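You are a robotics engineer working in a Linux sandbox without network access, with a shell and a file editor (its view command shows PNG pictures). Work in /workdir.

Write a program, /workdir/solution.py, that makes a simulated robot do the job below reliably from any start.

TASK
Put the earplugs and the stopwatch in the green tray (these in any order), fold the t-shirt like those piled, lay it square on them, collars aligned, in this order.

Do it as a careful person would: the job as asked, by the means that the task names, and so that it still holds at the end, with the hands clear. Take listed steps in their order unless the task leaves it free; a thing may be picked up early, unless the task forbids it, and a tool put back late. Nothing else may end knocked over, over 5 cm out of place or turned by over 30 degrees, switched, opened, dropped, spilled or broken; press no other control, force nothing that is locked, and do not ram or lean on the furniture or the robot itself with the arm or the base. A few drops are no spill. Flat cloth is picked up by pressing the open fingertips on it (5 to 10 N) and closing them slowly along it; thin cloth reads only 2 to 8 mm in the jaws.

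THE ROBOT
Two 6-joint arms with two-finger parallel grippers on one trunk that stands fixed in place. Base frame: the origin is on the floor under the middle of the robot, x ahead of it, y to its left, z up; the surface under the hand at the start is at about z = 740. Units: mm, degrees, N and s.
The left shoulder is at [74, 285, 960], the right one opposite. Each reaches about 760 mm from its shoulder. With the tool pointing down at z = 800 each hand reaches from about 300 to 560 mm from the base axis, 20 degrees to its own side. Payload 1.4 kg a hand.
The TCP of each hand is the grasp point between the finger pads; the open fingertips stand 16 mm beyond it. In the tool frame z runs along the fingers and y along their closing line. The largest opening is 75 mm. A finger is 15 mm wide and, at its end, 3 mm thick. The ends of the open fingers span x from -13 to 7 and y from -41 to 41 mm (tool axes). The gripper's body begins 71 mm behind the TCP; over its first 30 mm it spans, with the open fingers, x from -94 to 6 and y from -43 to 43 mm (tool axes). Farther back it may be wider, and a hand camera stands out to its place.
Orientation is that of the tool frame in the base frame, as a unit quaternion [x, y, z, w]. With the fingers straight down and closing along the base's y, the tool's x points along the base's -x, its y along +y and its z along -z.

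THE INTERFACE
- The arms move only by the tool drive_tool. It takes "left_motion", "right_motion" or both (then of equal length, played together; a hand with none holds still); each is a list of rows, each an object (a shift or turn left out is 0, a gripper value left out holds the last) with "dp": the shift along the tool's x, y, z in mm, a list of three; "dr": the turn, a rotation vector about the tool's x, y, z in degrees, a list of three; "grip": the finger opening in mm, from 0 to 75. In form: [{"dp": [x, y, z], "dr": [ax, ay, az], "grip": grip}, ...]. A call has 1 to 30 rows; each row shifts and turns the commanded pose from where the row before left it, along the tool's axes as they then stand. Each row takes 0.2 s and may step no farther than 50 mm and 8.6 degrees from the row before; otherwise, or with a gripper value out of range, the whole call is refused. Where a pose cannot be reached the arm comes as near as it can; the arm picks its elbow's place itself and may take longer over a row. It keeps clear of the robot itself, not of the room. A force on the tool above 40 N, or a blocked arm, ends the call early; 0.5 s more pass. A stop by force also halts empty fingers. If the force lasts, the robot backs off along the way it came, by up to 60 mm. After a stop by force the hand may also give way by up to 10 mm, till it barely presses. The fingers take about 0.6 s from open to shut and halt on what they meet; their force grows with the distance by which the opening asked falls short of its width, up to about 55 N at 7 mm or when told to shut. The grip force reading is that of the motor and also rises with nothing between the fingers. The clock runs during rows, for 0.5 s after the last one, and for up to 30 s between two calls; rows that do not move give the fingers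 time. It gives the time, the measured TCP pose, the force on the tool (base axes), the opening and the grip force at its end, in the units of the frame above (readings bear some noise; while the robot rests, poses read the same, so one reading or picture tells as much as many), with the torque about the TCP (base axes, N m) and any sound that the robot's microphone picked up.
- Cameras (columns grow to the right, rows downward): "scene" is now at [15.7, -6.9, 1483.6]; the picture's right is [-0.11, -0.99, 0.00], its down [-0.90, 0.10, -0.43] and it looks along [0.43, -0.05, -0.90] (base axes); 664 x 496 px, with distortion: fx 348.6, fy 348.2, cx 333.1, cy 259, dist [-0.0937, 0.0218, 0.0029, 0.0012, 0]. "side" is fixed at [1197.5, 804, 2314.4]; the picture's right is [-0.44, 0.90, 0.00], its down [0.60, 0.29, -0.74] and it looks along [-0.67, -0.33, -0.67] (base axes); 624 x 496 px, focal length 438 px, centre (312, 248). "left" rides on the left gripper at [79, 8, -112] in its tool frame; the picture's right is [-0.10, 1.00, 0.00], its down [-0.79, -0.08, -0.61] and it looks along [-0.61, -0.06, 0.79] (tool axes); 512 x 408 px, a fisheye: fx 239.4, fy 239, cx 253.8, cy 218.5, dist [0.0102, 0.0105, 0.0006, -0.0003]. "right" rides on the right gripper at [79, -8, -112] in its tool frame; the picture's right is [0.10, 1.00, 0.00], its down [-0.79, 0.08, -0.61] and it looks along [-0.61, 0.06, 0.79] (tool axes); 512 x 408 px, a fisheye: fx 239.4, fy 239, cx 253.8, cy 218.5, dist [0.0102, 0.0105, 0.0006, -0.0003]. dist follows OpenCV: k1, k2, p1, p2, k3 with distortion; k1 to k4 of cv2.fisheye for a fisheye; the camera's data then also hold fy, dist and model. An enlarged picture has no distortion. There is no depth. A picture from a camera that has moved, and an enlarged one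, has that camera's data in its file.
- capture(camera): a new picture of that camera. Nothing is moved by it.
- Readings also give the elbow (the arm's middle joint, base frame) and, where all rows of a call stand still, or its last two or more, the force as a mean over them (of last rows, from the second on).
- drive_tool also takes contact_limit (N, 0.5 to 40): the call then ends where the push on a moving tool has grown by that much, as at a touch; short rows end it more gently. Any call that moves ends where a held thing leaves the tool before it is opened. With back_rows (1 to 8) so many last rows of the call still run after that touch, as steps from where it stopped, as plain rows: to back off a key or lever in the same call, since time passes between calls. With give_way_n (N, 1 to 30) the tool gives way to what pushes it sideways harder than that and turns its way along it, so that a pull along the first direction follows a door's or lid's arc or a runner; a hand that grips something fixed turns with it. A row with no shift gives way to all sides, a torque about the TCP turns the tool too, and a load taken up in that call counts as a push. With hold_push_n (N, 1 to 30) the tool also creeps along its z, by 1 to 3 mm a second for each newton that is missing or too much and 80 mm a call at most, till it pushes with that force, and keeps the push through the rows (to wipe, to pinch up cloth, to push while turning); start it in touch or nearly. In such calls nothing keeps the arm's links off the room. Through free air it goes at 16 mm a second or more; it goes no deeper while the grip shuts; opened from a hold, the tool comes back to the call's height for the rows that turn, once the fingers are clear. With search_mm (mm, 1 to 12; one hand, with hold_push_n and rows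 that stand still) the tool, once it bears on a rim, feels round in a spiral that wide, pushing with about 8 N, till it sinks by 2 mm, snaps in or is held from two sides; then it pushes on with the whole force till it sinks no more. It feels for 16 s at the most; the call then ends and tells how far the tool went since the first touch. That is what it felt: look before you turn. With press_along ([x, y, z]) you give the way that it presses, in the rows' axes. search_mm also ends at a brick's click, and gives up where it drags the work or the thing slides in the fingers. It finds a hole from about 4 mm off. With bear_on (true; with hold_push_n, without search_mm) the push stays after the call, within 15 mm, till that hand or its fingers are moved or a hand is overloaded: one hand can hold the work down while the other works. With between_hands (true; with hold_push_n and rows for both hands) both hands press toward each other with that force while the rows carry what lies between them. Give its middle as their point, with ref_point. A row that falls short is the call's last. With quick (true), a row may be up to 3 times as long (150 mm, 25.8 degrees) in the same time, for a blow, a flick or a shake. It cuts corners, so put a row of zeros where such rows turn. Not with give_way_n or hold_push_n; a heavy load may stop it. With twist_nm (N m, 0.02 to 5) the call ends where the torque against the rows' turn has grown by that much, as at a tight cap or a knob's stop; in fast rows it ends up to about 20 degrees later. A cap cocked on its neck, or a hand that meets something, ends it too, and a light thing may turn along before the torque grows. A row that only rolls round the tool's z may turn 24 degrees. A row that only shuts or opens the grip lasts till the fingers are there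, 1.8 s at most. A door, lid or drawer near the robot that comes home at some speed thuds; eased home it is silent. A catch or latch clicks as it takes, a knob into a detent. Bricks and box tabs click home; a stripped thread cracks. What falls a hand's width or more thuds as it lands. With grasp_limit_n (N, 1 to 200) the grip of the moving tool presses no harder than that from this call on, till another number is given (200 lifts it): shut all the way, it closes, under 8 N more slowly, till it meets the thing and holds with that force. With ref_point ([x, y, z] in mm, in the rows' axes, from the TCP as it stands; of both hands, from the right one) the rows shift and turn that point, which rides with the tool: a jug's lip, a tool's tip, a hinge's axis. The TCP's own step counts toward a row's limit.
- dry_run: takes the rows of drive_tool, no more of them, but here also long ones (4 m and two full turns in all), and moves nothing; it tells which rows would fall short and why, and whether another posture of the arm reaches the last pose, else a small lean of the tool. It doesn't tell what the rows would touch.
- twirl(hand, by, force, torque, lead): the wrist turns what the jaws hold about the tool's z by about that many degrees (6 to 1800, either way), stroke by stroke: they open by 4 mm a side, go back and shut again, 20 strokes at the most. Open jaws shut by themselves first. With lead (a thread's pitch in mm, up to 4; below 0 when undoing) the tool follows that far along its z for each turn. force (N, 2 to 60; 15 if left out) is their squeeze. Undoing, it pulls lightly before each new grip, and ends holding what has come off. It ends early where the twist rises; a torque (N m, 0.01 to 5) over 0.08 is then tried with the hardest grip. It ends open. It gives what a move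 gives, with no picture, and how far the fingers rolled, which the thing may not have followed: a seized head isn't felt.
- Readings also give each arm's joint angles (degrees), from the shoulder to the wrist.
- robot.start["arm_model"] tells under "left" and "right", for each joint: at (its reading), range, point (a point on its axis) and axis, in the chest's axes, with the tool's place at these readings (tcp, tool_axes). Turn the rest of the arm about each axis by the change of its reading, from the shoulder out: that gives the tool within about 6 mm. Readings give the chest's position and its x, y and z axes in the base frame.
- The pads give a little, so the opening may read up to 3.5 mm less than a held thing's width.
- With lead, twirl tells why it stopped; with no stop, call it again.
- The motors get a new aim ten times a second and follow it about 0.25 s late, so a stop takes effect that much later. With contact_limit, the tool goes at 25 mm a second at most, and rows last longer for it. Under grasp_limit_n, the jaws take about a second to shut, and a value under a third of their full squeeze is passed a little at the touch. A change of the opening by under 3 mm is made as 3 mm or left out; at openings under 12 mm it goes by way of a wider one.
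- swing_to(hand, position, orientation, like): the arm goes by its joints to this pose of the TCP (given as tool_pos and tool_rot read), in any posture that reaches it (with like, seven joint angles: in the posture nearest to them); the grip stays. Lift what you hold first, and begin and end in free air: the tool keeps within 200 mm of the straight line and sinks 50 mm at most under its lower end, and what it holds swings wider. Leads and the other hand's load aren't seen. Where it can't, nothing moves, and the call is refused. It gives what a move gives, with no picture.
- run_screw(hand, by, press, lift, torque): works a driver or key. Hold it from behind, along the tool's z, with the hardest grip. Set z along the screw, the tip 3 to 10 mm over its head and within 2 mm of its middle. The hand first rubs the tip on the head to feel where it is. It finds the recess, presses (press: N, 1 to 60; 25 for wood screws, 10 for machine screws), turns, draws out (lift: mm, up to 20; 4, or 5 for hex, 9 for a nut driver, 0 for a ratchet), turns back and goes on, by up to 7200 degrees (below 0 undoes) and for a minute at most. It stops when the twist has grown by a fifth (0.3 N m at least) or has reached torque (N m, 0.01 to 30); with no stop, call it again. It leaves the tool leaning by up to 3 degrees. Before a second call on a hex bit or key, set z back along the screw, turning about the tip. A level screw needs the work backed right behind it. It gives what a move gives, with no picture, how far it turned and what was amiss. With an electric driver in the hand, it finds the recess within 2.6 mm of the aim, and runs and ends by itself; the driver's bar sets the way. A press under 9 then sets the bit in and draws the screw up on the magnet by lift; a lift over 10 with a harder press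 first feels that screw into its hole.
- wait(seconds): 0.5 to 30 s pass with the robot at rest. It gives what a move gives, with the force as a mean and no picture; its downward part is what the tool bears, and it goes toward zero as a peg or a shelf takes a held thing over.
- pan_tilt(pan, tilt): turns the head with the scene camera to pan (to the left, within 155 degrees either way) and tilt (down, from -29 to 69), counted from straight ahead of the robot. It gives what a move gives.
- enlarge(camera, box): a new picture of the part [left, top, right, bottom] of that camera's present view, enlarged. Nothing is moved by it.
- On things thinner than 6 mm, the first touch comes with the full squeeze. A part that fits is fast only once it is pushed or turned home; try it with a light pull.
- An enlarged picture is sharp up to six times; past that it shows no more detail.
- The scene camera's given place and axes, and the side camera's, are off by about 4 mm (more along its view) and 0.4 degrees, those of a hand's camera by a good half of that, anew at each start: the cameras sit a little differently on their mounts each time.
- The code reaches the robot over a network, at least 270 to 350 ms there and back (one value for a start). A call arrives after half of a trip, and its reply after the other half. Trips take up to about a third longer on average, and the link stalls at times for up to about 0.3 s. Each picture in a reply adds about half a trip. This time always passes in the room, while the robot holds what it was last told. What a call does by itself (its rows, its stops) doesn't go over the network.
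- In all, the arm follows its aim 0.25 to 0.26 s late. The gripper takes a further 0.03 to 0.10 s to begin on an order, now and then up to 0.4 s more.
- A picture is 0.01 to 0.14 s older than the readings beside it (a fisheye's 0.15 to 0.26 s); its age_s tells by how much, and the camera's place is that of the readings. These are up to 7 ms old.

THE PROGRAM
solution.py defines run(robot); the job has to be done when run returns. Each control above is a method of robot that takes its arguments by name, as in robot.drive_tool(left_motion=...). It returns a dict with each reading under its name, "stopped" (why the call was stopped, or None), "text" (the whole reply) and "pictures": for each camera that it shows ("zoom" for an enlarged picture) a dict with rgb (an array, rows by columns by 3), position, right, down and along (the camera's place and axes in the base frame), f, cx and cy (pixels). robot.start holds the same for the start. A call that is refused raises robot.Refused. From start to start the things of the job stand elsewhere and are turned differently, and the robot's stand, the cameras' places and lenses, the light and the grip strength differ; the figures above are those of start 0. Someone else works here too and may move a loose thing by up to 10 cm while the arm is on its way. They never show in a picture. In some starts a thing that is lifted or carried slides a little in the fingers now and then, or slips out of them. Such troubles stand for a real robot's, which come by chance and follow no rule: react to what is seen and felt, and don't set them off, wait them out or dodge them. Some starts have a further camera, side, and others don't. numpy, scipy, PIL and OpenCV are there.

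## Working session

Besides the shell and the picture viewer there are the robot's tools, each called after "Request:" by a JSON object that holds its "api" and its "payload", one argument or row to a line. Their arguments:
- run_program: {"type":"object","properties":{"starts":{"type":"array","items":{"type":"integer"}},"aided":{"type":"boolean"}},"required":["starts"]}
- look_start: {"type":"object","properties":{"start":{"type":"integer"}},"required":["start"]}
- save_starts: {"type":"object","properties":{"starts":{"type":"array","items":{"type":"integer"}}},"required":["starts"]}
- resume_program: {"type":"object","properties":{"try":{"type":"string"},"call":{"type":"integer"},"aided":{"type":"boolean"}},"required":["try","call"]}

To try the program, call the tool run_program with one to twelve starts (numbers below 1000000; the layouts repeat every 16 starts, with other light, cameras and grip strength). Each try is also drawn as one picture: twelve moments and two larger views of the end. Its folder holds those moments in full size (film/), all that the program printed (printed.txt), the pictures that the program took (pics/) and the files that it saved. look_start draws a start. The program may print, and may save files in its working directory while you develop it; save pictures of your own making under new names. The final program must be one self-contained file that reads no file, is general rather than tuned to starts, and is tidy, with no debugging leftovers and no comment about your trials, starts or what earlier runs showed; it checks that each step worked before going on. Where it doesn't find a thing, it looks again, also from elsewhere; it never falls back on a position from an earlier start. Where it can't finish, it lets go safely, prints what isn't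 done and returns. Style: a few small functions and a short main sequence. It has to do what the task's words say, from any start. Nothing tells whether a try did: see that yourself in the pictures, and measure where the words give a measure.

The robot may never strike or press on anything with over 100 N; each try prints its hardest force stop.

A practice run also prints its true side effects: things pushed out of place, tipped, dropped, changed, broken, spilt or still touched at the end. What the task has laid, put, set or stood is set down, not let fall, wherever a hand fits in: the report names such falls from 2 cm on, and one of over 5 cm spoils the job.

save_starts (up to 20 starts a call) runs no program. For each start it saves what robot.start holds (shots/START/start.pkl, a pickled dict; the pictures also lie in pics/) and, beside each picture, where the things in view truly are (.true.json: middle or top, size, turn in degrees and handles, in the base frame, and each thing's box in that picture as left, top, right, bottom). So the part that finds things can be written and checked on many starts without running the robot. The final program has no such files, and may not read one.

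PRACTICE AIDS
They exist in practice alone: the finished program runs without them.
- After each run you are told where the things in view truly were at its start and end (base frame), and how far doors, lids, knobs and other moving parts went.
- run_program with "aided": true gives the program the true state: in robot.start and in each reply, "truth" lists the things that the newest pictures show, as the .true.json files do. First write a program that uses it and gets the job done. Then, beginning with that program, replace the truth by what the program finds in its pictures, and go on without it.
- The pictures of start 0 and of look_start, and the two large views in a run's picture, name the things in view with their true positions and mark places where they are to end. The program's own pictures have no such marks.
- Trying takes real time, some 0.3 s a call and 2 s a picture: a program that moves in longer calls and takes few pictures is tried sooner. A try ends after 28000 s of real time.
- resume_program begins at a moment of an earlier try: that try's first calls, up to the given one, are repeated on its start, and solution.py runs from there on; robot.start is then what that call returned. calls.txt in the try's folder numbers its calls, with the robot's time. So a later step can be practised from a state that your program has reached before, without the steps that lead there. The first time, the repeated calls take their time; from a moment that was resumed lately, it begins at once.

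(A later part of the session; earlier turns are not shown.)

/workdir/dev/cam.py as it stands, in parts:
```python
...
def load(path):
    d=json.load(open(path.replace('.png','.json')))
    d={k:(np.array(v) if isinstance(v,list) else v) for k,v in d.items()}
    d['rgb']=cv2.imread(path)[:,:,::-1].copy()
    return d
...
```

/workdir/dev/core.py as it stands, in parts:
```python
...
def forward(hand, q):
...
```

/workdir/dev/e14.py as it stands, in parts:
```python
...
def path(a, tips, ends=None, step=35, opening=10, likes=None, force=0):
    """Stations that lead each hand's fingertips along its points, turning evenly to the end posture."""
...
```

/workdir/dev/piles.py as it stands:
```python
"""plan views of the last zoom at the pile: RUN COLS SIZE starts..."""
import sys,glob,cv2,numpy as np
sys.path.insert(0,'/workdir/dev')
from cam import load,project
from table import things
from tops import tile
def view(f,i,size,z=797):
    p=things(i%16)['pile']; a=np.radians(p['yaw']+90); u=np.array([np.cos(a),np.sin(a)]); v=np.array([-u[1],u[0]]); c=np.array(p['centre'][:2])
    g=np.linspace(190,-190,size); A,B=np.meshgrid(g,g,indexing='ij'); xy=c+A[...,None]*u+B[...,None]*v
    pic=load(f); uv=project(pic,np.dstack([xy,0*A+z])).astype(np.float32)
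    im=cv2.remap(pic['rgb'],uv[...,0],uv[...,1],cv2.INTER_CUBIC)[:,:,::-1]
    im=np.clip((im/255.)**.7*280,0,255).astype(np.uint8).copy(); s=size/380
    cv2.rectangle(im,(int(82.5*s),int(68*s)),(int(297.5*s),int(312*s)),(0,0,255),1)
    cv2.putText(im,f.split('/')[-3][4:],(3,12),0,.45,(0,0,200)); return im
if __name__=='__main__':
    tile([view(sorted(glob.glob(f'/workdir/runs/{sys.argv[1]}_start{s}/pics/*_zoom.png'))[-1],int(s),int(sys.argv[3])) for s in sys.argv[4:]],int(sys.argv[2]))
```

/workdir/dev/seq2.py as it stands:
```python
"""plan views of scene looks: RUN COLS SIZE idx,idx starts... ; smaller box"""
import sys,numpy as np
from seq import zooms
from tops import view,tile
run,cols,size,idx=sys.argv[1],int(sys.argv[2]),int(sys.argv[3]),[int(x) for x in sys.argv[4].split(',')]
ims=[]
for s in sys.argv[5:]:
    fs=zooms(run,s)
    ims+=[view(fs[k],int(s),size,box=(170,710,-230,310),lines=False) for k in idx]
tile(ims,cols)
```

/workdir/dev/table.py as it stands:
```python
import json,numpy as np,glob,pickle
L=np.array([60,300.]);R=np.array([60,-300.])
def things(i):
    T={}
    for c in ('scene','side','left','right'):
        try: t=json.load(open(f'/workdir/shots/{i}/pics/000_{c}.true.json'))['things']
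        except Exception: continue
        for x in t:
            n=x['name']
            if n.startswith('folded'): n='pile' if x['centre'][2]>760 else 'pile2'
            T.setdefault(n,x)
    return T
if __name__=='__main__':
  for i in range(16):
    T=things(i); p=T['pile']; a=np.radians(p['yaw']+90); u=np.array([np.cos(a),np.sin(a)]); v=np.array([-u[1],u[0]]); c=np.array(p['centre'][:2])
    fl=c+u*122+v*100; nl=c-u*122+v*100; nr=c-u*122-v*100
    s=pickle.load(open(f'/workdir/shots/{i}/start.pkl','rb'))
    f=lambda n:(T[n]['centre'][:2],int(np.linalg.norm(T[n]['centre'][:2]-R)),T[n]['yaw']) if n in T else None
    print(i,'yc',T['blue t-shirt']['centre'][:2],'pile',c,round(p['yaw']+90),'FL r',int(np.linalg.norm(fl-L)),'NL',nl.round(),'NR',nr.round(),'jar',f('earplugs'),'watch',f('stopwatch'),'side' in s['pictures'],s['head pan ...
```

```bash
cd /workdir/dev; python piles.py 016 4 400 0 4 9 2 7 3 13 12 6 5 15 11; cp ../view/a.png ../view/p16.png; for s in 0 4 9 2 7 3 13 12 6 5 15 11; do echo == $s; cat ../runs/016_start$s/printed.txt; done; cat seq.py tops.py
```

```text
== 0
True low=70 late=95 pull=5
gap 3.9 
line 110 0 gap 3.9 
line 102 6 strip 207 1.2 3.2 top 675 gap 2.5 3.0 hem 304 hem 303 hem 298 
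packet 410 -76 -177 234 238 0.96 span 242 s-4 s-4 gap 4.6 4.6 z 5 5 192 over y81 l19 t-19 4.1 | y89 l41 t62 4.6 | 
packet 421 21 -93 252 269 0.91 span 266 s-4 s-22 gap 4.1 8.5 z 223 243 211 over y0 l64 t-107 3.9 | y0 l11 t16 7.6 | end l y-1 l57 t-58 -2 -9 14 3.9 | 
== 4
False low=70 late=95 pull=5
gap 3.9 
line 107 10 gap 3.7 end r y16 l25 t22 -4 -1 1 1.9 | 
line 102 12 strip 209 0.4 3.4 top 685 gap 2.7 3.4 hem 303 hem 297 hem 293 
packet 406 -28 -1 231 237 0.96 REG 0.49 s+10 gap 3.9 
packet 343 -41 -4 228 236 0.91 span 239 s-4 s-2 gap 4.2 7.0 z 9 225 210 over y-12 l49 t-92 4.1 | y5 l12 t38 6.6 | 
== 9
True low=95 late=95 pull=5
gap 4.2 
line 102 13 gap 4.0 
line 98 6 strip 199 -1.1 2.0 top 676 REG 0.55 l e -1 -12 6 at -4 0 -9 | gap 3.6 2.7 hem 286 hem 286 hem 286 
packet 383 71 -175 240 233 0.9 span 234 s-2 s-12 l e -6 -18 3 at 1 -1 5 | gap 6.7 6.5 z 64 218 199 over y86 l24 t-14 6.1 | y91 l44 t63 5.0 | 
packet 418 13 -77 233 246 0.9 span 245 REG 0.5 s+8 s-8 gap 4.0 8.6 z 0 220 187 over y5 l36 t-67 3.8 | y5 l11 t30 8.2 | end r y4 l30 t47 -15 4 -3 8.2 | 
== 2
False low=95 late=95 pull=5
gap 3.1 
line 108 13 gap 3.7 
line 98 -3 strip 206 -1.8 0.7 top 680 gap 1.7 3.7 hem 269 hem 268 hem 268 end l y-112 l22 t-109 1 -3 0 0.7 | 
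packet 366 -68 0 248 225 0.94 REG 0.56 s+0 gap 8.8 
packet 337 -70 -9 235 226 0.93 span 228 s+2 s-2 gap 6.1 6.8 z 230 221 220 over y-15 l49 t-91 5.4 | y-8 l11 t26 6.1 | 
== 7
True low=70 late=120 pull=5
gap 3.7 
line 110 11 gap 4.1 end r y18 l27 t28 0 0 2 1.9 | 
line 108 -5 strip 212 -0.5 -0.4 top 680 gap 1.9 1.5 hem 300 hem 299 hem 297 end l y-113 l22 t-109 2 -5 0 1.9 | end r y112 l23 t110 -2 3 1 1.5 | 
packet 410 -16 -177 233 262 0.91 span 265 s-4 s-8 gap 5.2 4.4 z 4 5 195 over y82 l16 t-23 4.4 | y85 l44 t59 4.4 | 
packet 414 30 -93 267 305 0.85 span 284 REG 0.25 s-14 s+0 gap 4.4 4.1 z 4 5 223 over y-11 l52 t-81 4.1 | y9 l11 t6 3.7 | 
== 3
False low=70 late=120 pull=5
l e -2 -14 -1 at 2 1 -1 | gap 3.5 
line 113 -10 gap 3.5 
line 94 1 strip 197 3.1 1.6 top 676 gap 2.7 3.5 hem 288 hem 287 hem 281 
packet 367 74 3 210 230 0.95 s+4 l e 5 3 -9 at -7 2 -14 | gap 6.2 
packet 328 101 -5 211 236 0.88 span 237 s-4 s-6 gap 3.9 8.6 z 13 194 181 over y-2 l35 t-74 3.5 | y-2 l12 t22 8.6 | end r y-3 l29 t37 -13 2 -5 8.6 | 
== 13
True low=95 late=120 pull=11
gap 3.2 
line 111 0 gap 4.0 
line 93 13 strip 202 1.7 3.0 top 672 REG 0.59 r e -1 -12 -5 at -2 0 -8 | gap 3.2 4.0 hem 276 hem 275 hem 272 
packet 346 -84 -176 258 237 0.89 span 226 s-10 s-34 STOP close stopped in row 6 (right hand): the held thing left the tool; the commanded pose is now the measured one ['rightoached as far as the arm can: row 5 (row 5: the arm would meet the other arm; short by 3.0 mm and 0.0 degrees)']
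STOP close None ['left ached as far as the arm can: row 1 (row 1: the arm would meet the other arm; short by 10.0 mm and 1.0 degrees)', 'rightached as far as the arm can: row 1 (row 1: the arm would meet the other arm; short by 20.0 mm and 2.0 degrees)']
STOP close None ["left hed as far as the arm can: row 1 (row 1: the arm would meet the robot's body; short by 7.0 mm and 1.0 degrees)", 'rightached as far as the arm can: row 1 (row 1: the arm would meet the other arm; short by 27.0 mm and 3.0 degrees)']
STOP close None ["left ed as far as the arm can: row 1 (row 1: the arm would meet the robot's body; short by 21.0 mm and 2.0 degrees)", 'rightached as far as the arm can: row 1 (row 1: the arm would meet the other arm; short by 18.0 mm and 2.0 degrees)']
gap 8.0 6.4 STOP lift None ["left ed as far as the arm can: row 1 (row 1: the arm would meet the robot's body; short by 18.0 mm and 4.0 degrees)"]
z 20 227 197 over y82 l26 t-12 7.6 | y97 l42 t62 4.8 | end l y63 l34 t-36 11 -3 -15 7.2 | 
packet 429 11 -81 257 230 0.87 span 211 REG 0.27 s+8 s-6 l e 0 0 0 at 12 -8 -1 | gap 4.8 6.4 z 10 248 189 over y-13 l68 t-104 4.4 | y-4 l11 t11 5.2 | end l y-22 l73 t-60 -32 -18 -3 4.4 | end r y-2 l29 t34 -18 -6 -1 5.2 | 
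== 12
False low=95 late=120 pull=11
gap 3.7 
line 118 0 gap 3.3 
line 90 -5 strip 199 0.9 0.1 top 679 gap 1.9 3.3 hem 327 hem 326 hem 326 end l y-111 l24 t-108 0 -4 1 1.9 | 
packet 439 -3 2 228 246 0.94 REG 0.37 s+2 gap 4.1 
packet 342 3 -13 225 245 0.9 span 250 s-6 s-2 gap 5.2 4.1 z 14 189 206 over y-15 l47 t-94 4.8 | y-5 l11 t27 4.1 | end l y-6 l52 t-62 -4 -8 14 4.8 | 
== 6
True low=70 late=95 pull=11
gap 4.2 
line 107 6 gap 3.4 
line 99 4 strip 203 -0.6 2.2 top 683 r e 5 14 -1 at -2 -1 -7 | gap 2.7 2.3 hem 279 hem 278 hem 274 end r y113 l22 t109 1 2 -1 1.9 | 
packet 377 81 179 241 229 0.94 span 231 s-8 s-2 gap 8.4 5.3 z 228 240 228 over y83 l15 t-23 7.6 | y86 l40 t62 4.9 | 
packet 421 2 -87 232 245 0.93 span 228 REG 0.13 s-12 s-10 r e 9 -4 13 at 5 3 6 | gap 6.5 8.4 z 212 221 193 over y1 l37 t-71 4.9 | y1 l12 t35 7.6 | end r y-0 l30 t46 -23 11 -3 7.6 | 
== 5
False low=70 late=95 pull=11
l e 8 -12 1 at -2 0 -1 | gap 2.3 2.7 
l e 1 -6 13 at 4 -2 6 | gap 2.7 
line 105 25 l e -12 -12 3 at 4 -2 6 | gap 3.4 
gap 4.0 
line 106 4 strip 200 2.0 0.4 top 683 STOP press stopped in row 4 (right hand): the force on the tool passed its limit at 40 N (the readings are from after the stop); the commanded pose is now the measured one []
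gap 4.0 0.0 hem 284 hem 260 hem 198 end r y112 l22 t114 -3 -4 -2 0.0 | 
STOP away stopped in row 5 (right hand): the arm was blocked (arm near the robot's body); the commanded pose is now the measured one []
packet 310 2 39 279 219 0.91 REG 0.39 s+2 gap 4.4 end l y46 l27 t-173 14 -13 5 4.0 | 
packet 299 -37 -26 277 206 0.86 span 203 s+2 s+4 l e 0 -16 5 at -3 0 1 | gap 6.7 4.0 z 296 293 -105 over y-7 l40 t-76 6.3 | y-7 l16 t-5 3.8 | 
== 15
True low=95 late=95 pull=11
gap 3.2 
line 105 8 gap 3.2 
line 96 -5 strip 195 -0.3 -0.1 top 687 REG 0.47 gap 3.5 3.7 hem 293 hem 293 hem 372 end l y-111 l29 t-105 3 0 0 1.6 | 
packet 390 71 179 223 218 0.97 span 210 s+2 s-4 gap 7.4 9.4 z 218 214 237 over y80 l25 t-9 6.7 | y94 l35 t62 7.8 | 
packet 429 24 -82 214 217 0.93 span 210 REG 0.57 s-8 s+6 gap 10.3 9.0 z 205 191 215 over y-18 l36 t-90 9.2 | y-17 l12 t15 8.3 | end r y-18 l30 t26 -15 13 -2 8.1 | 
== 11
False low=95 late=95 pull=11
r e 12 -3 3 at 3 1 2 | gap 3.9 3.9 
l e 12 1 4 at -3 0 1 | gap 3.9 
line 105 17 r e 16 -1 10 at 3 0 2 | gap 3.9 
line 98 7 strip 203 1.2 2.8 top 687 r e 13 1 3 at -1 1 -6 | gap 2.8 3.4 hem 281 hem 279 hem 361 
packet 373 62 0 226 240 0.93 s-6 gap 3.9 
packet 329 88 1 219 240 0.91 span 240 s-14 s-2 gap 5.9 6.4 z 218 222 200 over y-5 l35 t-79 5.3 | y-6 l12 t23 6.2 | 
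import sys,glob,json,numpy as np
from tops import view,tile
def zooms(run,s):
    out=[]
    for f in sorted(glob.glob(f'/workdir/runs/{run}_start{s}/pics/*_zoom.png')):
        j=json.load(open(f[:-4]+'.json'))
        p=j.get('position') or j.get('pos')
        if abs(p[0])<100 and abs(p[1])<100: out.append(f)
    return out
"""plan views of scene zooms: python3 tops.py RUN starts... [-k idx,idx] """
import sys,glob,cv2,numpy as np
sys.path.insert(0,'/workdir/dev')
from cam import load,project
from table import things
def view(f,i,size=400,box=(150,760,-305,305),lines=True,z=744):
    T=things(i%16); c=np.array(T['blue t-shirt']['own_corners']); o=(c[0]+c[1])/2; v=(c[1]-c[0])*[1,1,0]; v/=np.linalg.norm(v); u=np.cross(v,[0,0,1.])
    yc=T['blue t-shirt']['centre'][1]; s=(box[1]-box[0])/size
    X,Y=np.meshgrid(np.arange(box[1],box[0],-s),np.arange(box[3],box[2],-s)+yc,indexing='ij')
    pic=load(f); uv=project(pic,np.stack([X,Y,0*X+z],-1)).astype(np.float32)
    im=cv2.remap(cv2.GaussianBlur(pic['rgb'],(0,0),.6),uv[...,0],uv[...,1],cv2.INTER_LINEAR)[:,:,::-1]
    im=np.clip((im/255.)**.8*270,0,255).astype(np.uint8).copy()
    if lines:
        for sg in (1,-1):
            for a in range(0,500,16):
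                p=o+u*a+v*105*sg; cv2.circle(im,(int((box[3]+yc-p[1])/s),int((box[1]-p[0])/s)),1,(0,0,255),-1)
    cv2.putText(im,f.split('/')[-3][4:]+' '+f.split('/')[-1][:3],(3,12),0,.45,(0,0,200)); return im
def tile(ims,cols,out='/workdir/view/a.png'):
    h=max(i.shape[0] for i in ims);w=max(i.shape[1] for i in ims)
    ims=[cv2.copyMakeBorder(i,0,h-i.shape[0],0,w-i.shape[1],0) for i in ims]; ims+= [ims[0]*0]*(-len(ims)%cols)
    cv2.imwrite(out,np.vstack([np.hstack(ims[k:k+cols]) for k in range(0,len(ims),cols)]))
if __name__=='__main__':
    run,cols,size,idx=sys.argv[1],int(sys.argv[2]),int(sys.argv[3]),[int(x) for x in sys.argv[4].split(',')]
    ims=[]
    for s in sys.argv[5:]:
        fs=sorted(glob.glob(f'/workdir/runs/{run}_start{s}/pics/*_zoom.png'))
        ims+=[view(fs[k],int(s),size) for k in idx if -len(fs)<=k<len(fs)]
    tile(ims,cols)
```

View /workdir/view/p16.png

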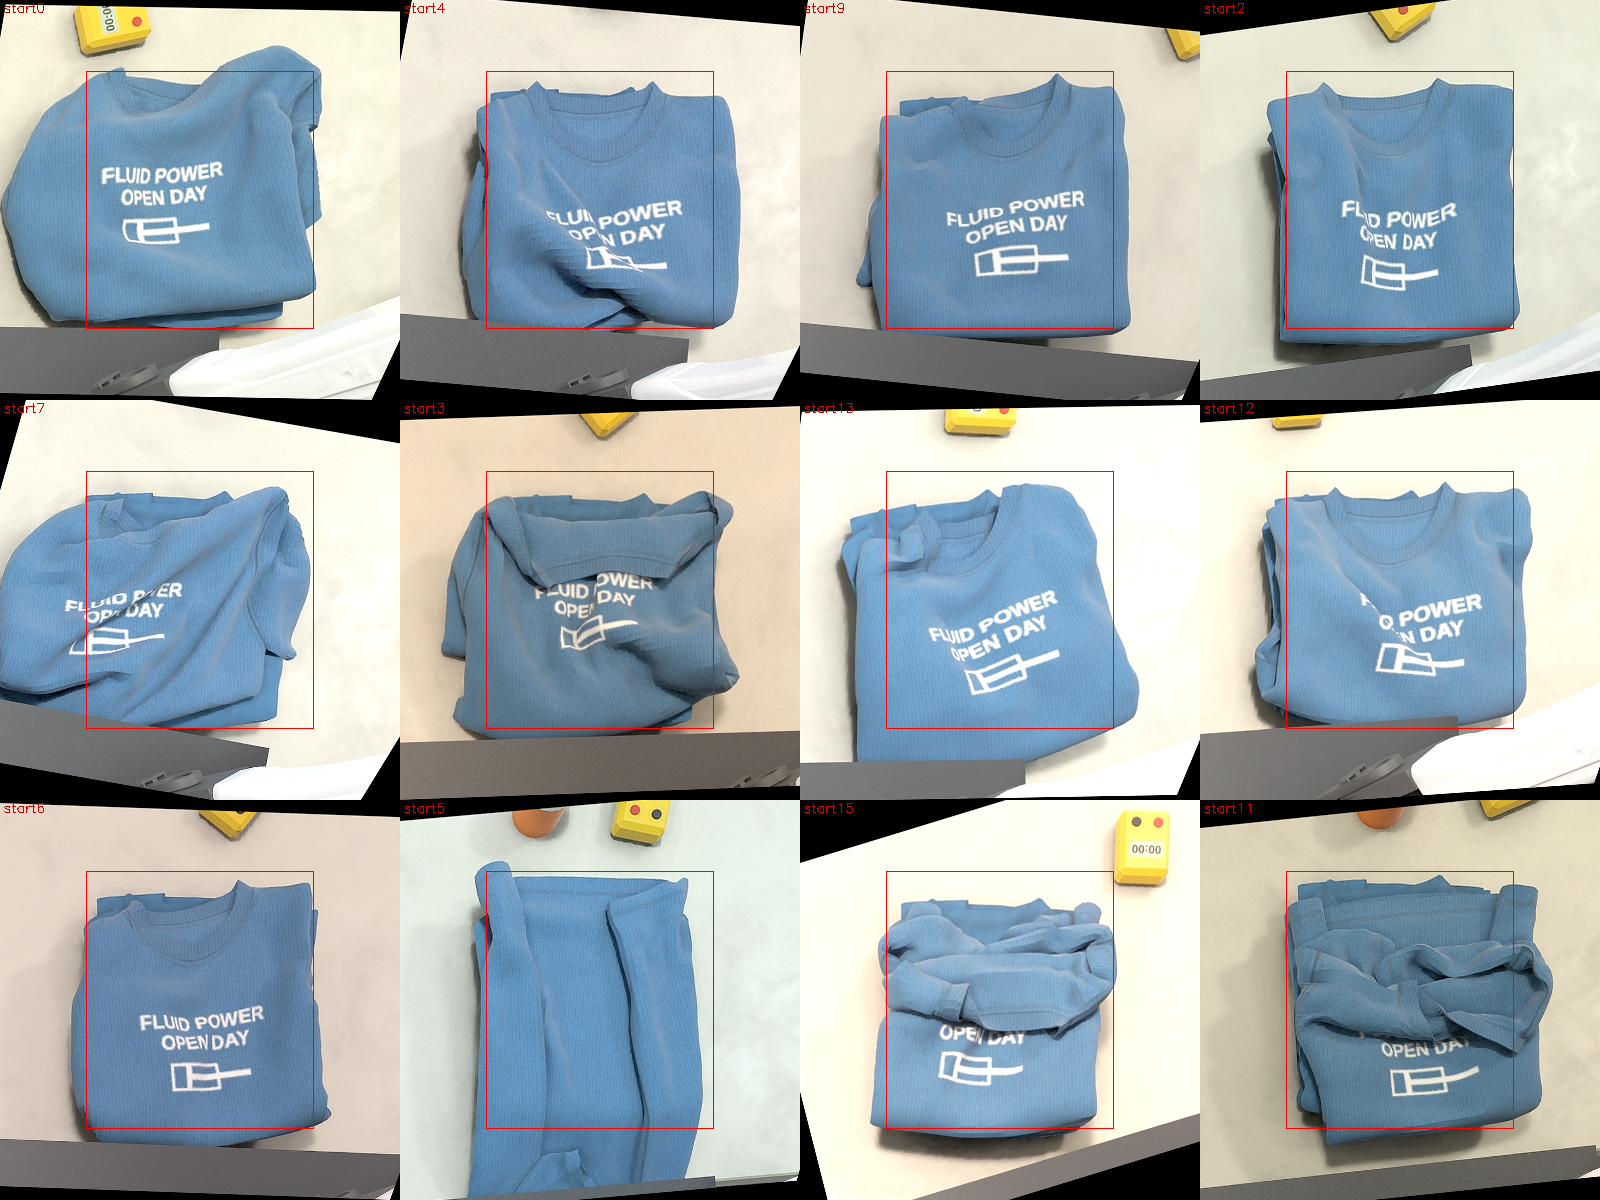

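```bash
cd /workdir/dev; python seq2.py 016 6 320 -3,-2 0 4 9 2 7 3 13 12 6 5 15 11
```

```text
(no output)
```

View /workdir/view/a.png

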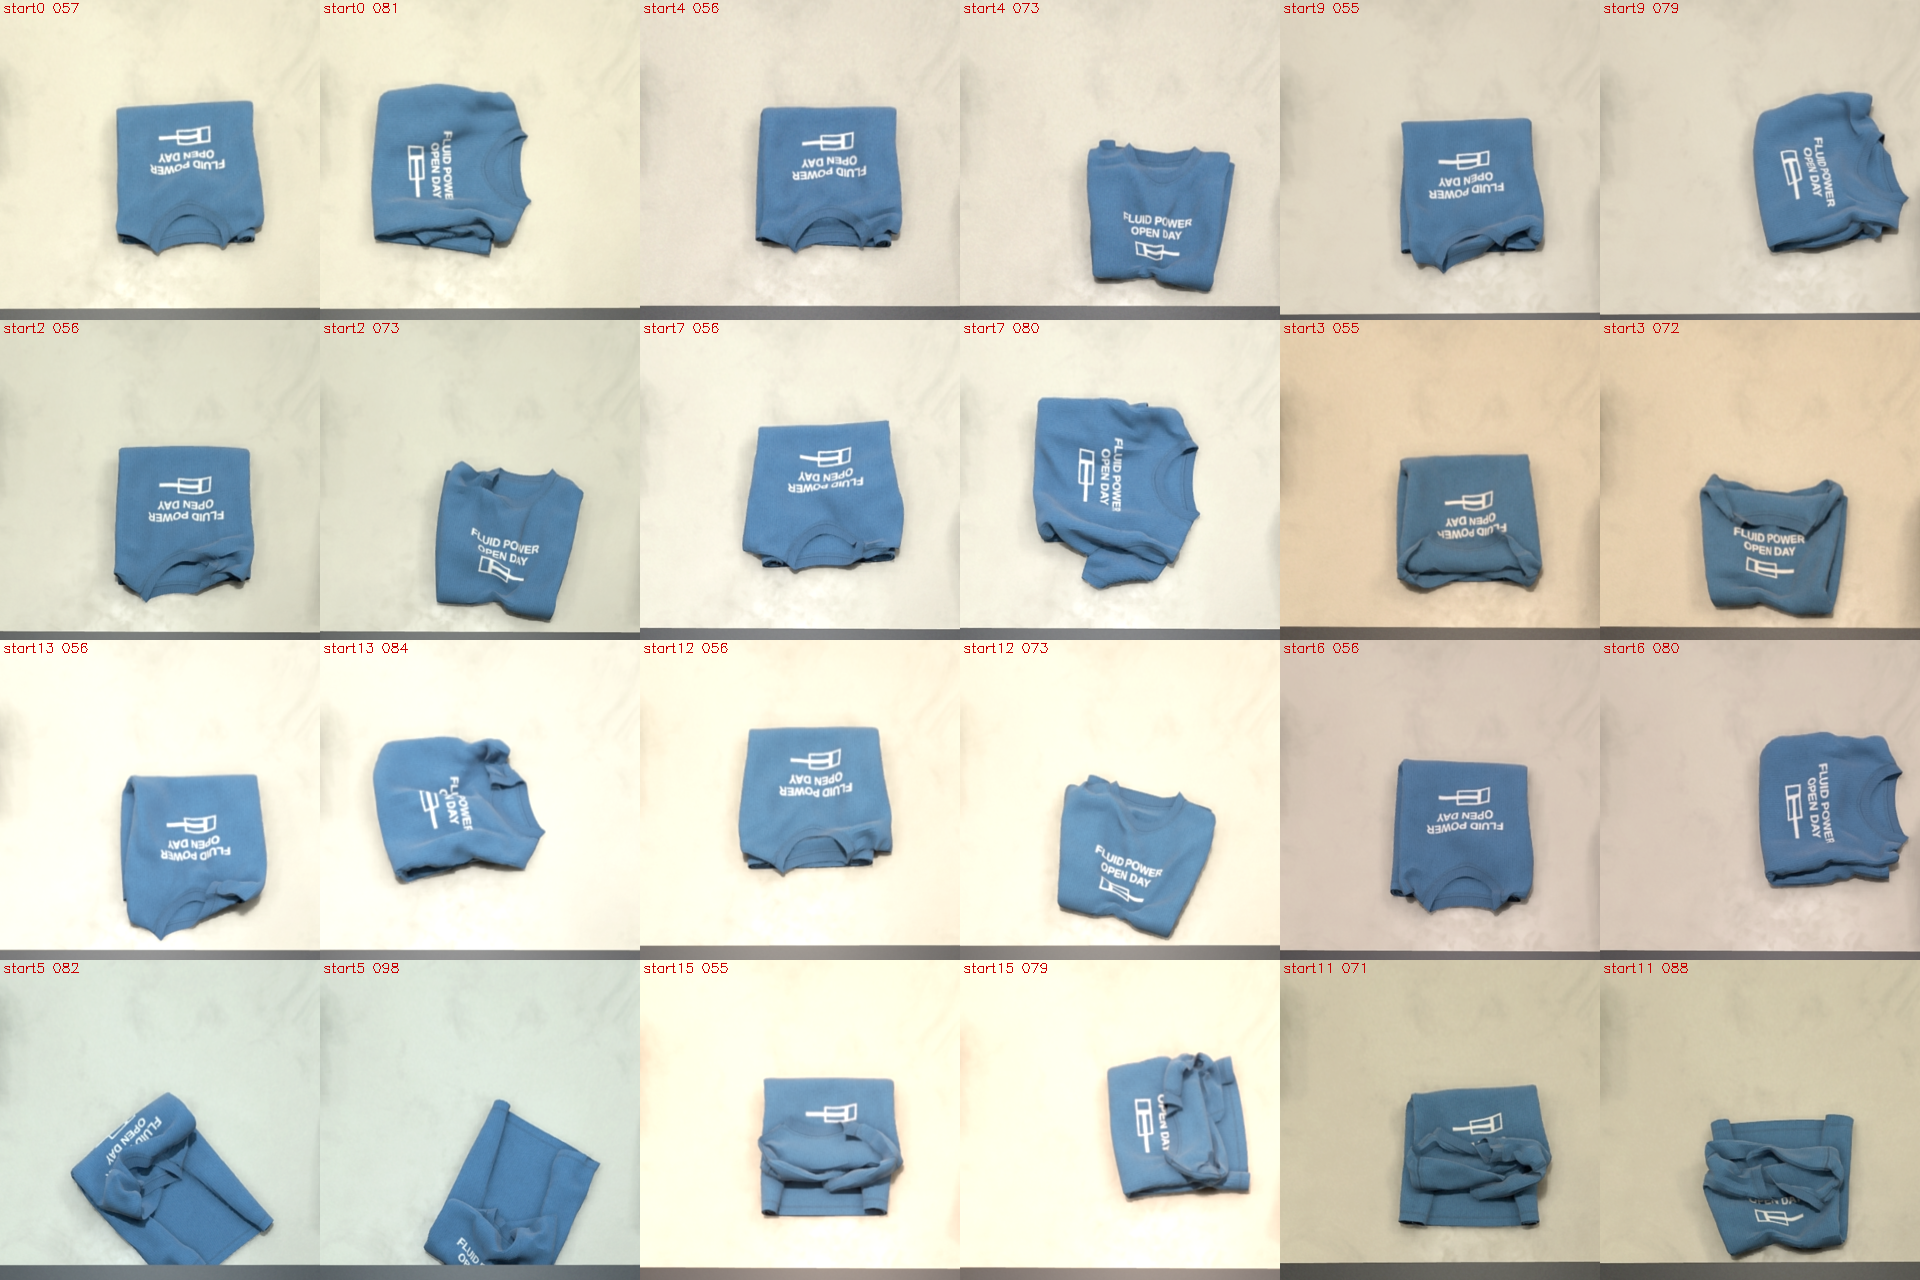

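```bash
cd /workdir; grep -h -o "STOP [a-z]* stopped in row [0-9]* ([a-z]* hand): the force[^(]*" runs/01[2-6]*/printed.txt | sort | uniq -c; for s in runs/014_*; do echo == $s; cut -c1-260 $s/printed.txt | tail -5; done | head -90; grep -n "def slide" -A42 dev/e13.py
```

```text
      1 STOP away stopped in row 7 (left hand): the force on the tool passed its limit at 40 N 
      2 STOP close stopped in row 4 (right hand): the force on the tool passed its limit at 40 N 
      1 STOP close stopped in row 6 (right hand): the force on the tool passed its limit at 40 N 
      1 STOP close stopped in row 7 (right hand): the force on the tool passed its limit at 40 N 
      1 STOP press stopped in row 3 (left hand): the force on the tool passed its limit at 40 N 
      3 STOP press stopped in row 4 (left hand): the force on the tool passed its limit at 40 N 
      4 STOP press stopped in row 4 (right hand): the force on the tool passed its limit at 40 N 
== runs/014_start0
packet 386.0 -78.0 -6 243.0 246.0 0.93 REG 0.24 s+2 gap 4.4 
packet 345.0 -71.0 -19 235.0 248.0 0.89 T0 B38 F5 REG 0.52 s-12 s-8 gap 6.7 4.6 z 73 5 56 
packet 341.0 -70.0 -15 233.0 266.0 0.88 T4 B52 F5 s-14 s-16 gap 9.2 5.3 z 92 5 48 
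packet 344.0 -55.0 -11 233.0 270.0 0.87 T8 B38 F9 REG 0.38 s-10 s-4 STOP press stopped in row 4 (right hand): the force on the tool passed its limit at 40 N (the readings are from after the stop); the commanded pose is now the measured one []
gap 7.1 3.9 z 226 10 199 over y-23 l62 t-105 6.9 | y1 l11 t24 3.9 | end l y-3 l57 t-59 -11 -7 17 6.9 | 
== runs/014_start11
line 95 7 strip 212 -3.2 2.8 top 687 off 8 r e 12 5 5 at -1 -1 -5 | gap 2.8 3.9 hem 288 287 y-136 l15 t-97 y149 l23 t109 
packet 385.0 81.0 -1 240.0 269.0 0.86 REG 0.39 s-14 gap 3.6 
packet 341.0 83.0 -5 230.0 271.0 0.85 T8 B52 F9 REG 0.55 s-6 s-10 gap 9.5 6.2 z 90 78 74 
packet 339.0 97.0 -5 229.0 267.0 0.88 T0 B38 F9 s-16 s+0 r e 13 0 0 at -2 -2 -2 | gap 8.1 5.9 z 88 86 88 
packet 343.0 103.0 -4 236.0 273.0 0.89 T4 B52 F5 s-16 s-6 gap 7.8 6.2 z 243 237 206 over y-6 l35 t-79 7.6 | y-6 l10 t32 6.2 | 
== runs/014_start12
STOP away stopped in row 7 (left hand): the force on the tool passed its limit at 40 N (the readings are from after the stop); the commanded pose is now the measured one []
packet 410.0 -13.0 2 233.0 254.0 0.93 s+4 gap 4.1 
packet 348.0 -6.0 -21 228.0 258.0 0.89 T4 B38 F9 REG 0.54 s-12 s+2 gap 6.7 4.1 z 77 6 46 
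packet 354.0 -6.0 -17 229.0 276.0 0.87 T8 B52 F9 s-6 s+2 gap 7.8 5.2 z 82 6 44 
packet 359.0 5.0 -15 231.0 279.0 0.85 T0 B38 F5 s-12 s+4 gap 5.9 3.7 z 220 15 202 over y-13 l47 t-96 4.8 | y-4 l11 t26 3.7 | end l y-6 l52 t-63 -7 -10 11 4.8 | 
== runs/014_start13
packet 327.0 -55.0 -16 227.0 241.0 0.86 T0 B38 F9 REG 0.58 s+0 s-4 gap 6.0 4.8 z 6 5 52 
packet 319.0 -52.0 -12 220.0 258.0 0.89 T4 B52 F9 REG 0.58 REG 0.56 s+0 s+4 STOP press stopped in row 4 (left hand): the force on the tool passed its limit at 40 N (the readings are from after the stop); the commanded pose is now the measured one []
gap 6.4 7.6 z 6 88 52 
packet 316.0 -59.0 -7 227.0 254.0 0.92 T8 B38 F5 REG 0.49 s+8 s+4 STOP press stopped in row 4 (left hand): the force on the tool passed its limit at 40 N (the readings are from after the stop); the commanded pose is now the measured one []
gap 4.0 7.2 z 0 237 181 over y-11 l57 t-98 4.0 | y-2 l12 t27 7.2 | 
== runs/014_start15
line 93 20 strip 207 3.2 4.1 top 687 off 0 gap 2.8 3.9 hem 308 307 y-129 l20 t-105 y140 l21 t111 
packet 415.0 85.0 5 231.0 249.0 0.94 REG 0.43 s+8 gap 3.9 
packet 335.0 102.0 -11 226.0 255.0 0.89 T4 B52 F9 REG 0.46 s+4 s-2 gap 6.4 8.5 z 67 93 58 
packet 340.0 92.0 -11 226.0 259.0 0.91 T8 B38 F9 REG 0.51 REG 0.45 s+12 s-4 gap 3.9 7.6 z 7 83 42 
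packet 342.0 84.0 -13 228.0 284.0 0.86 T0 B52 F5 REG 0.46 s-2 s-0 gap 4.6 8.5 z 0 214 192 over y-16 l35 t-90 4.6 | y-18 l10 t11 8.3 | end r y-19 l29 t25 -18 10 -8 8.3 | 
== runs/014_start2
packet 397.0 -83.0 1 237.0 260.0 0.93 REG 0.46 s+6 gap 4.8 
packet 325.0 -82.0 -25 228.0 264.0 0.84 T0 B52 F5 s-6 s+2 gap 6.5 6.5 z 70 70 68 
packet 325.0 -82.0 -24 229.0 281.0 0.86 T4 B38 F5 s+14 s+0 gap 4.8 6.5 z 6 64 61 
packet 324.0 -87.0 -26 232.0 300.0 0.83 T8 B52 F9 REG 0.56 s+4 s-2 STOP press stopped in row 4 (right hand): the force on the tool passed its limit at 40 N (the readings are from after the stop); the commanded pose is now the measured one []
gap 3.1 7.5 z 0 203 184 over y-15 l49 t-91 2.7 | y-9 l11 t22 7.5 | end r y-9 l30 t31 -10 3 -3 7.1 | 
== runs/014_start3
line 95 4 strip 202 3.1 1.9 top 675 off -5 REG None gap 3.5 2.7 hem 302 302 y-108 l24 t-109 y113 l25 t106 end l y-108 l24 t-109 -1 -9 0 3.1 | end r y113 l25 t106 5 13 6 2.7 | 
packet 397.0 64.0 -1 200.0 231.0 0.95 REG 0.58 s+2 l e -2 4 -8 at -6 3 -12 | gap 4.3 
packet 326.0 82.0 -9 206.0 235.0 0.87 T8 B52 F5 REG 0.6 s+2 s-6 gap 12.1 9.0 z 82 77 74 
packet 336.0 85.0 -12 207.0 225.0 0.9 T0 B38 F5 s-8 s-4 gap 8.2 9.0 z 67 73 64 
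packet 327.0 81.0 -12 197.0 226.0 0.92 T4 B52 F9 s-8 s-2 gap 11.3 10.1 z 192 190 170 over y-3 l36 t-75 10.9 | y-3 l10 t31 9.8 | end l y-5 l52 t-61 -6 -9 15 10.5 | end r y-4 l29 t37 -15 2 -6 9.8 | 
== runs/014_start4
line 104 16 strip 215 1.4 3.7 top 686 off -4 gap 3.2 3.7 hem 302 301 y-108 l23 t-108 y112 l23 t110 
packet 410.0 -27.0 1 230.0 256.0 0.94 REG 0.49 s+2 gap 4.1 
packet 322.0 -25.0 -20 222.0 250.0 0.92 T4 B38 F5 REG 0.56 REG 0.37 s-8 s+6 gap 9.0 4.1 z 76 5 62 
packet 325.0 -21.0 -18 224.0 259.0 0.93 T8 B52 F5 REG 0.53 s-0 s-2 gap 8.7 6.6 z 80 5 44 
packet 325.0 -20.0 -18 223.0 263.0 0.92 T0 B38 F9 REG 0.57 s-4 s+2 gap 8.8 4.4 z 216 11 182 over y-10 l46 t-86 8.3 | y4 l11 t39 4.4 | end l y3 l51 t-55 -10 -5 8 8.3 | 
== runs/014_start5
line 114 -1 strip 214 -2.4 0.7 top 687 off 1 REG 0.54 gap 4.0 4.8 hem 306 305 y-111 l22 t-111 y109 l23 t109 
packet 402.0 -27.0 0 248.0 242.0 0.94 REG 0.58 s+6 gap 4.0 
packet 312.0 -51.0 -16 231.0 238.0 0.85 T0 B52 F9 s-0 s-2 l e 5 -15 -1 at 1 -1 -2 | gap 7.1 8.6 z 85 102 62 
packet 315.0 -50.0 -17 228.0 235.0 0.93 T4 B38 F9 REG 0.33 s+10 s+0 gap 6.3 8.4 z 85 98 58 
packet 324.0 -53.0 -19 227.0 243.0 0.93 T8 B52 F5 REG 0.49 REG 0.53 s+10 s+2 gap 7.6 8.8 z 228 231 188 over y-6 l39 t-77 7.1 | y-6 l11 t23 8.8 | end r y-6 l30 t32 -11 1 -6 8.6 | 
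== runs/014_start6
line 99 6 strip 210 0.4 2.2 top 680 off -5 r e 3 12 -1 at -3 0 -8 | gap 3.4 3.4 hem 295 291 y-105 l23 t-110 y108 l23 t108 
packet 380.0 77.0 -3 255.0 233.0 0.88 REG 0.58 s-0 gap 3.8 
packet 335.0 97.0 -12 244.0 230.0 0.88 T8 B38 F9 s-6 s-4 gap 7.6 8.4 z 74 91 74 
packet 332.0 79.0 -10 243.0 233.0 0.93 T0 B52 F9 REG 0.42 s-8 s+4 gap 8.4 7.6 z 86 93 77 
packet 333.0 69.0 -7 240.0 236.0 0.92 T4 B38 F5 REG 0.33 s-10 s-0 gap 8.0 7.2 z 237 248 233 over y2 l35 t-71 7.2 | y-0 l13 t8 7.2 | end r y1 l30 t41 -10 1 -8 6.8 | 
== runs/014_start7
packet 386.0 -21.0 0 234.0 248.0 0.96 REG 0.51 s+4 gap 3.0 
packet 331.0 -12.0 -14 232.0 242.0 0.91 T4 B52 F5 s-12 s-4 gap 9.2 8.5 z 84 92 63 
packet 336.0 -20.0 -9 226.0 245.0 0.96 T8 B38 F5 s-8 s-4 STOP press stopped in row 3 (left hand): the force on the tool passed its limit at 40 N (the readings are from after the stop); the commanded pose is now the measured one []
l e 2 1 12 at 4 -3 13 | gap 8.9 7.0 z 75 87 65 
packet 337.0 -17.0 0 232.0 254.0 0.93 T0 B52 F9 REG 0.58 s-0 s-4 gap 8.9 8.5 z 238 258 206 over y-6 l51 t-102 8.1 | y9 l11 t42 8.5 | end l y9 l50 t-49 -10 -2 5 8.1 | 
== runs/014_start9
packet 391.0 69.0 10 240.0 251.0 0.85 REG 0.5 s+4 l e -6 -16 -12 at -9 3 -16 | gap 4.0 
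packet 314.0 117.0 -3 223.0 255.0 0.83 T8 B38 F5 REG 0.45 s+6 s-10 gap 6.9 8.0 z 5 85 47 
packet 320.0 114.0 -6 226.0 270.0 0.89 T0 B52 F5 REG 0.52 s-4 s-6 r e -1 -12 -1 at 5 1 -2 | gap 4.8 8.4 z 5 93 36 
packet 320.0 101.0 -10 229.0 287.0 0.87 T4 B38 F9 s+0 s-4 STOP press stopped in row 4 (left hand): the force on the tool passed its limit at 40 N (the readings are from after the stop); the commanded pose is now the measured one []
gap 4.0 7.1 z 0 227 165 over y6 l35 t-67 3.8 | y5 l11 t32 7.1 | end l y7 l47 t-51 -3 8 -10 3.8 | end r y5 l29 t46 -16 1 -4 7.1 | 
233:def slide(robot, a, spots, shift, by=0, force=7, stretch=12):
234-    """Presses the cloth with both hands' fingertips and slides it over the table."""
235-    centre = (spots['left'] + spots['right']) / 2
236-    n = max(2, int(abs(by) / 15), int(np.linalg.norm(shift) / 40))
237-    tips = {h: [centre + shift * f + turn(UP, by * f) @ (p - centre) * (1 + stretch / 2 * f ** .5 / np.linalg.norm(p - centre)) for f in np.linspace(0, 1, n + 1)] for h, p in spots.items()}
238-    def easy(h, p):
239-        arm = heading(p - BASE[h])
240-        return leaning(arm, np.clip((np.linalg.norm((p - BASE[h])[:2]) - 400) / 6, 8, 50), arm)
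241-    likes = {h: [easy(h, p) for p in tips[h]] for h in spots}
242-    first = {h: likes[h][0] for h in spots}
243-    at = lambda z: postures({h: spots[h] + UP * z for h in spots}, first, opening=10)
244-    a.travel(at(80), grip=10)
245-    a.go({**at(25), 'step': 30}, tag='hover')
246-    a.go({**{h: a.steered(h, q) for h, q in at(0).items()}, 'rows': 2}, {**{h: pressing(h, q, force) for h, q in at(0).items()}, 'rows': 3}, tag='press')
247-    p0 = {h: a.pose(h)[0] for h in spots}
248-    a.go(*path(a, {h: tips[h][1:] for h in spots}, step=18, likes={h: likes[h][1:] for h in spots}, force=force), tag='slide')
249-    p1 = {h: a.pose(h)[0] for h in spots}
250-    d0, d1 = p0['left'] - p0['right'], p1['left'] - p1['right']
251-    print('slid', round(heading(d1) - heading(d0)), round(np.linalg.norm(d1) - np.linalg.norm(d0)), *[round(p[h][2] - 742) for p in (p0, p1) for h in spots], end=' ')
252-    now = {h: a.joints(h) for h in spots}
253-    a.go({**{h: pressing(h, q, 1) for h, q in now.items()}, 'rows': 2}, *path(a, {h: [p + UP * 25, p + UP * 90] for h, p in p1.items()}), tag='off')
254-    a.travel({h: solve(h, *PARK[h]) for h in spots})
255-
256-
257-def fold_collar(robot, a, mask, pic, P):
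258-    top, u, v, width = strip_axis(mask)
259-    opening = 46
260-    outs = {h: unit(heading(u) + s * P['ang']) for h, s in SIDES.items()}
261-    held = {h: rim(mask, u, s * v, top @ u - P['down']) - s * v * 24 for h, s in SIDES.items()}
262-    yaws = {h: heading(outs[h]) - 90 * s for h, s in SIDES.items()}
263-    err = pinch(robot, a, mask, held, outs, straddle(held, outs, opening, yaws=yaws), opening, .8)
264-    mid, across = (held['left'] + held['right']) / 2, v * ((held['left'] - held['right']) @ v / 2 + P['taut'])
265-    def likes(share, lean, toward):
266-        return {h: leaning(yaws[h] - s * 2 * P['ang'] * P['yaw'] * share, lean, -s * toward) for h, s in SIDES.items()}
267-    a.go(*path(a, pair([mid + UP * z + u * x for x, z in ((5, 20), (25, 70), (45, 130))], across, err), likes(.3, 45, 25), 30), tag='rise')
268-    hem = -end_line(look(robot, pic), mid, -u)
269-    print('hem', round(hem), end=' ')
270-    reach = 487 / 2 - (P['down'] - 13) - 6
271-    def way(hem, angles):
272-        hinge = mid + u * (max(hem, 205) + P['down'] - 13 + reach - P['lap'] - mid @ u)
273-        return pair([hinge + u * reach * np.cos(t) + UP * (22 + (reach * P['arch'] - 22) * np.sin(t)) for t in np.radians(angles)], across, err)
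274-    a.go(*path(a, way(hem, [55, 68, 80]), likes(.9, 35, 50), 30), tag='over')
275-    look(robot, pic)
```

```bash
cd /workdir; cat > dev/an4.py <<'E'
import json,glob,sys,numpy as np
sys.path.insert(0,'dev')
from core import *
for d in sorted(glob.glob('runs/016_start*')):
    L=json.load(open(d+'/log.json'))
    out=[]
    for i,e in enumerate(L):
        if e['tag']=='press':
            low=[x for x in L[:i] if x['tag']=='low' and x['h']==e['h']][-1]
            cl=[x for x in L[i:] if x['tag']=='close' and x['h']==e['h']]
            if not cl: continue
            cl=cl[0]
            z=lambda q: forward(e['h'],np.array(q))[0][0][2]
            out.append('%s z%.0f/%.0f a%.0f F%.0f/%.0f/%.0f g%.1f'%(e['h'][0],z(e['q'])-740,z(cl['q'])-740,z(e['aim'])-740,low['F'][2],e['F'][2],cl['F'][2],cl['gap']))
    print(d[9:],' | '.join(out[-4:]))
E
python dev/an4.py; grep -n "press" runs/016_start5/calls.txt | head; sed -n 1,5p runs/016_start5/calls.txt | cut -c1-300
```

```text
start0 l z7/8 a-23 F1/11/13 g4.6 | r z6/6 a-16 F1/12/15 g4.6 | l z16/17 a-39 F1/9/11 g4.1 | r z10/10 a-23 F2/11/11 g8.5
start11 r z0/-1 a-75 F2/10/10 g3.4 | l z3/2 a-28 F1/10/12 g3.9 | l z3/2 a-25 F2/14/16 g5.9 | r z6/6 a-28 F1/10/12 g6.4
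start12 r z10/11 a-64 F2/11/12 g3.3 | l z13/13 a-42 F1/9/12 g4.1 | l z7/6 a-32 F2/16/14 g5.2 | r z6/6 a-15 F2/9/10 g4.1
start13 l z7/11 a-18 F1/12/9 g4.8 | r z8/2 a-14 F1/20/8 g6.4 | l z10/11 a3 F2/9/9 g4.8 | r z2/2 a-10 F1/8/8 g6.4
start15 l z3/4 a-19 F1/14/15 g7.4 | r z5/5 a-27 F2/12/13 g9.4 | l z3/3 a-43 F2/8/11 g10.3 | r z3/4 a-31 F1/16/13 g9.0
start2 r z12/13 a-56 F1/8/11 g3.7 | l z6/5 a-52 F0/11/12 g8.8 | l z8/9 a-26 F2/10/11 g6.1 | r z6/6 a-15 F2/11/14 g6.8
start3 r z9/10 a-65 F2/9/9 g3.5 | l z1/1 a-21 F2/5/9 g6.2 | l z10/9 a-13 F1/9/13 g3.9 | r z7/8 a-31 F1/12/12 g8.6
start4 r z-1/-2 a-61 F1/9/8 g3.4 | l z11/11 a-45 F1/10/11 g3.9 | l z6/6 a-32 F1/11/12 g4.2 | r z7/7 a-17 F2/9/12 g7.0
start5 r z1/1 a-43 F1/13/13 g4.0 | l z11/9 a-31 F1/16/17 g4.4 | l z4/3 a-39 F0/15/14 g6.7 | r z3/3 a-18 F3/13/13 g4.0
start6 l z3/4 a-16 F1/14/16 g8.4 | r z7/8 a-22 F1/11/14 g5.3 | l z14/13 a-46 F-0/10/12 g6.5 | r z0/1 a-31 F1/19/15 g8.4
start7 l z4/5 a-30 F0/16/20 g5.2 | r z6/6 a-21 F2/12/15 g4.4 | l z7/6 a-47 F-0/10/9 g4.4 | r z10/11 a-21 F2/13/11 g4.1
start9 l z8/9 a-18 F1/20/20 g6.7 | r z8/7 a-24 F1/12/14 g6.5 | l z-0/-4 a-55 F1/9/10 g4.0 | r z5/6 a-26 F1/17/14 g8.6
1 2.0 s swing_to
2 3.4 s swing_to
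3 4.7 s pan_tilt
4 5.0 s capture
5 5.5 s enlarge
```

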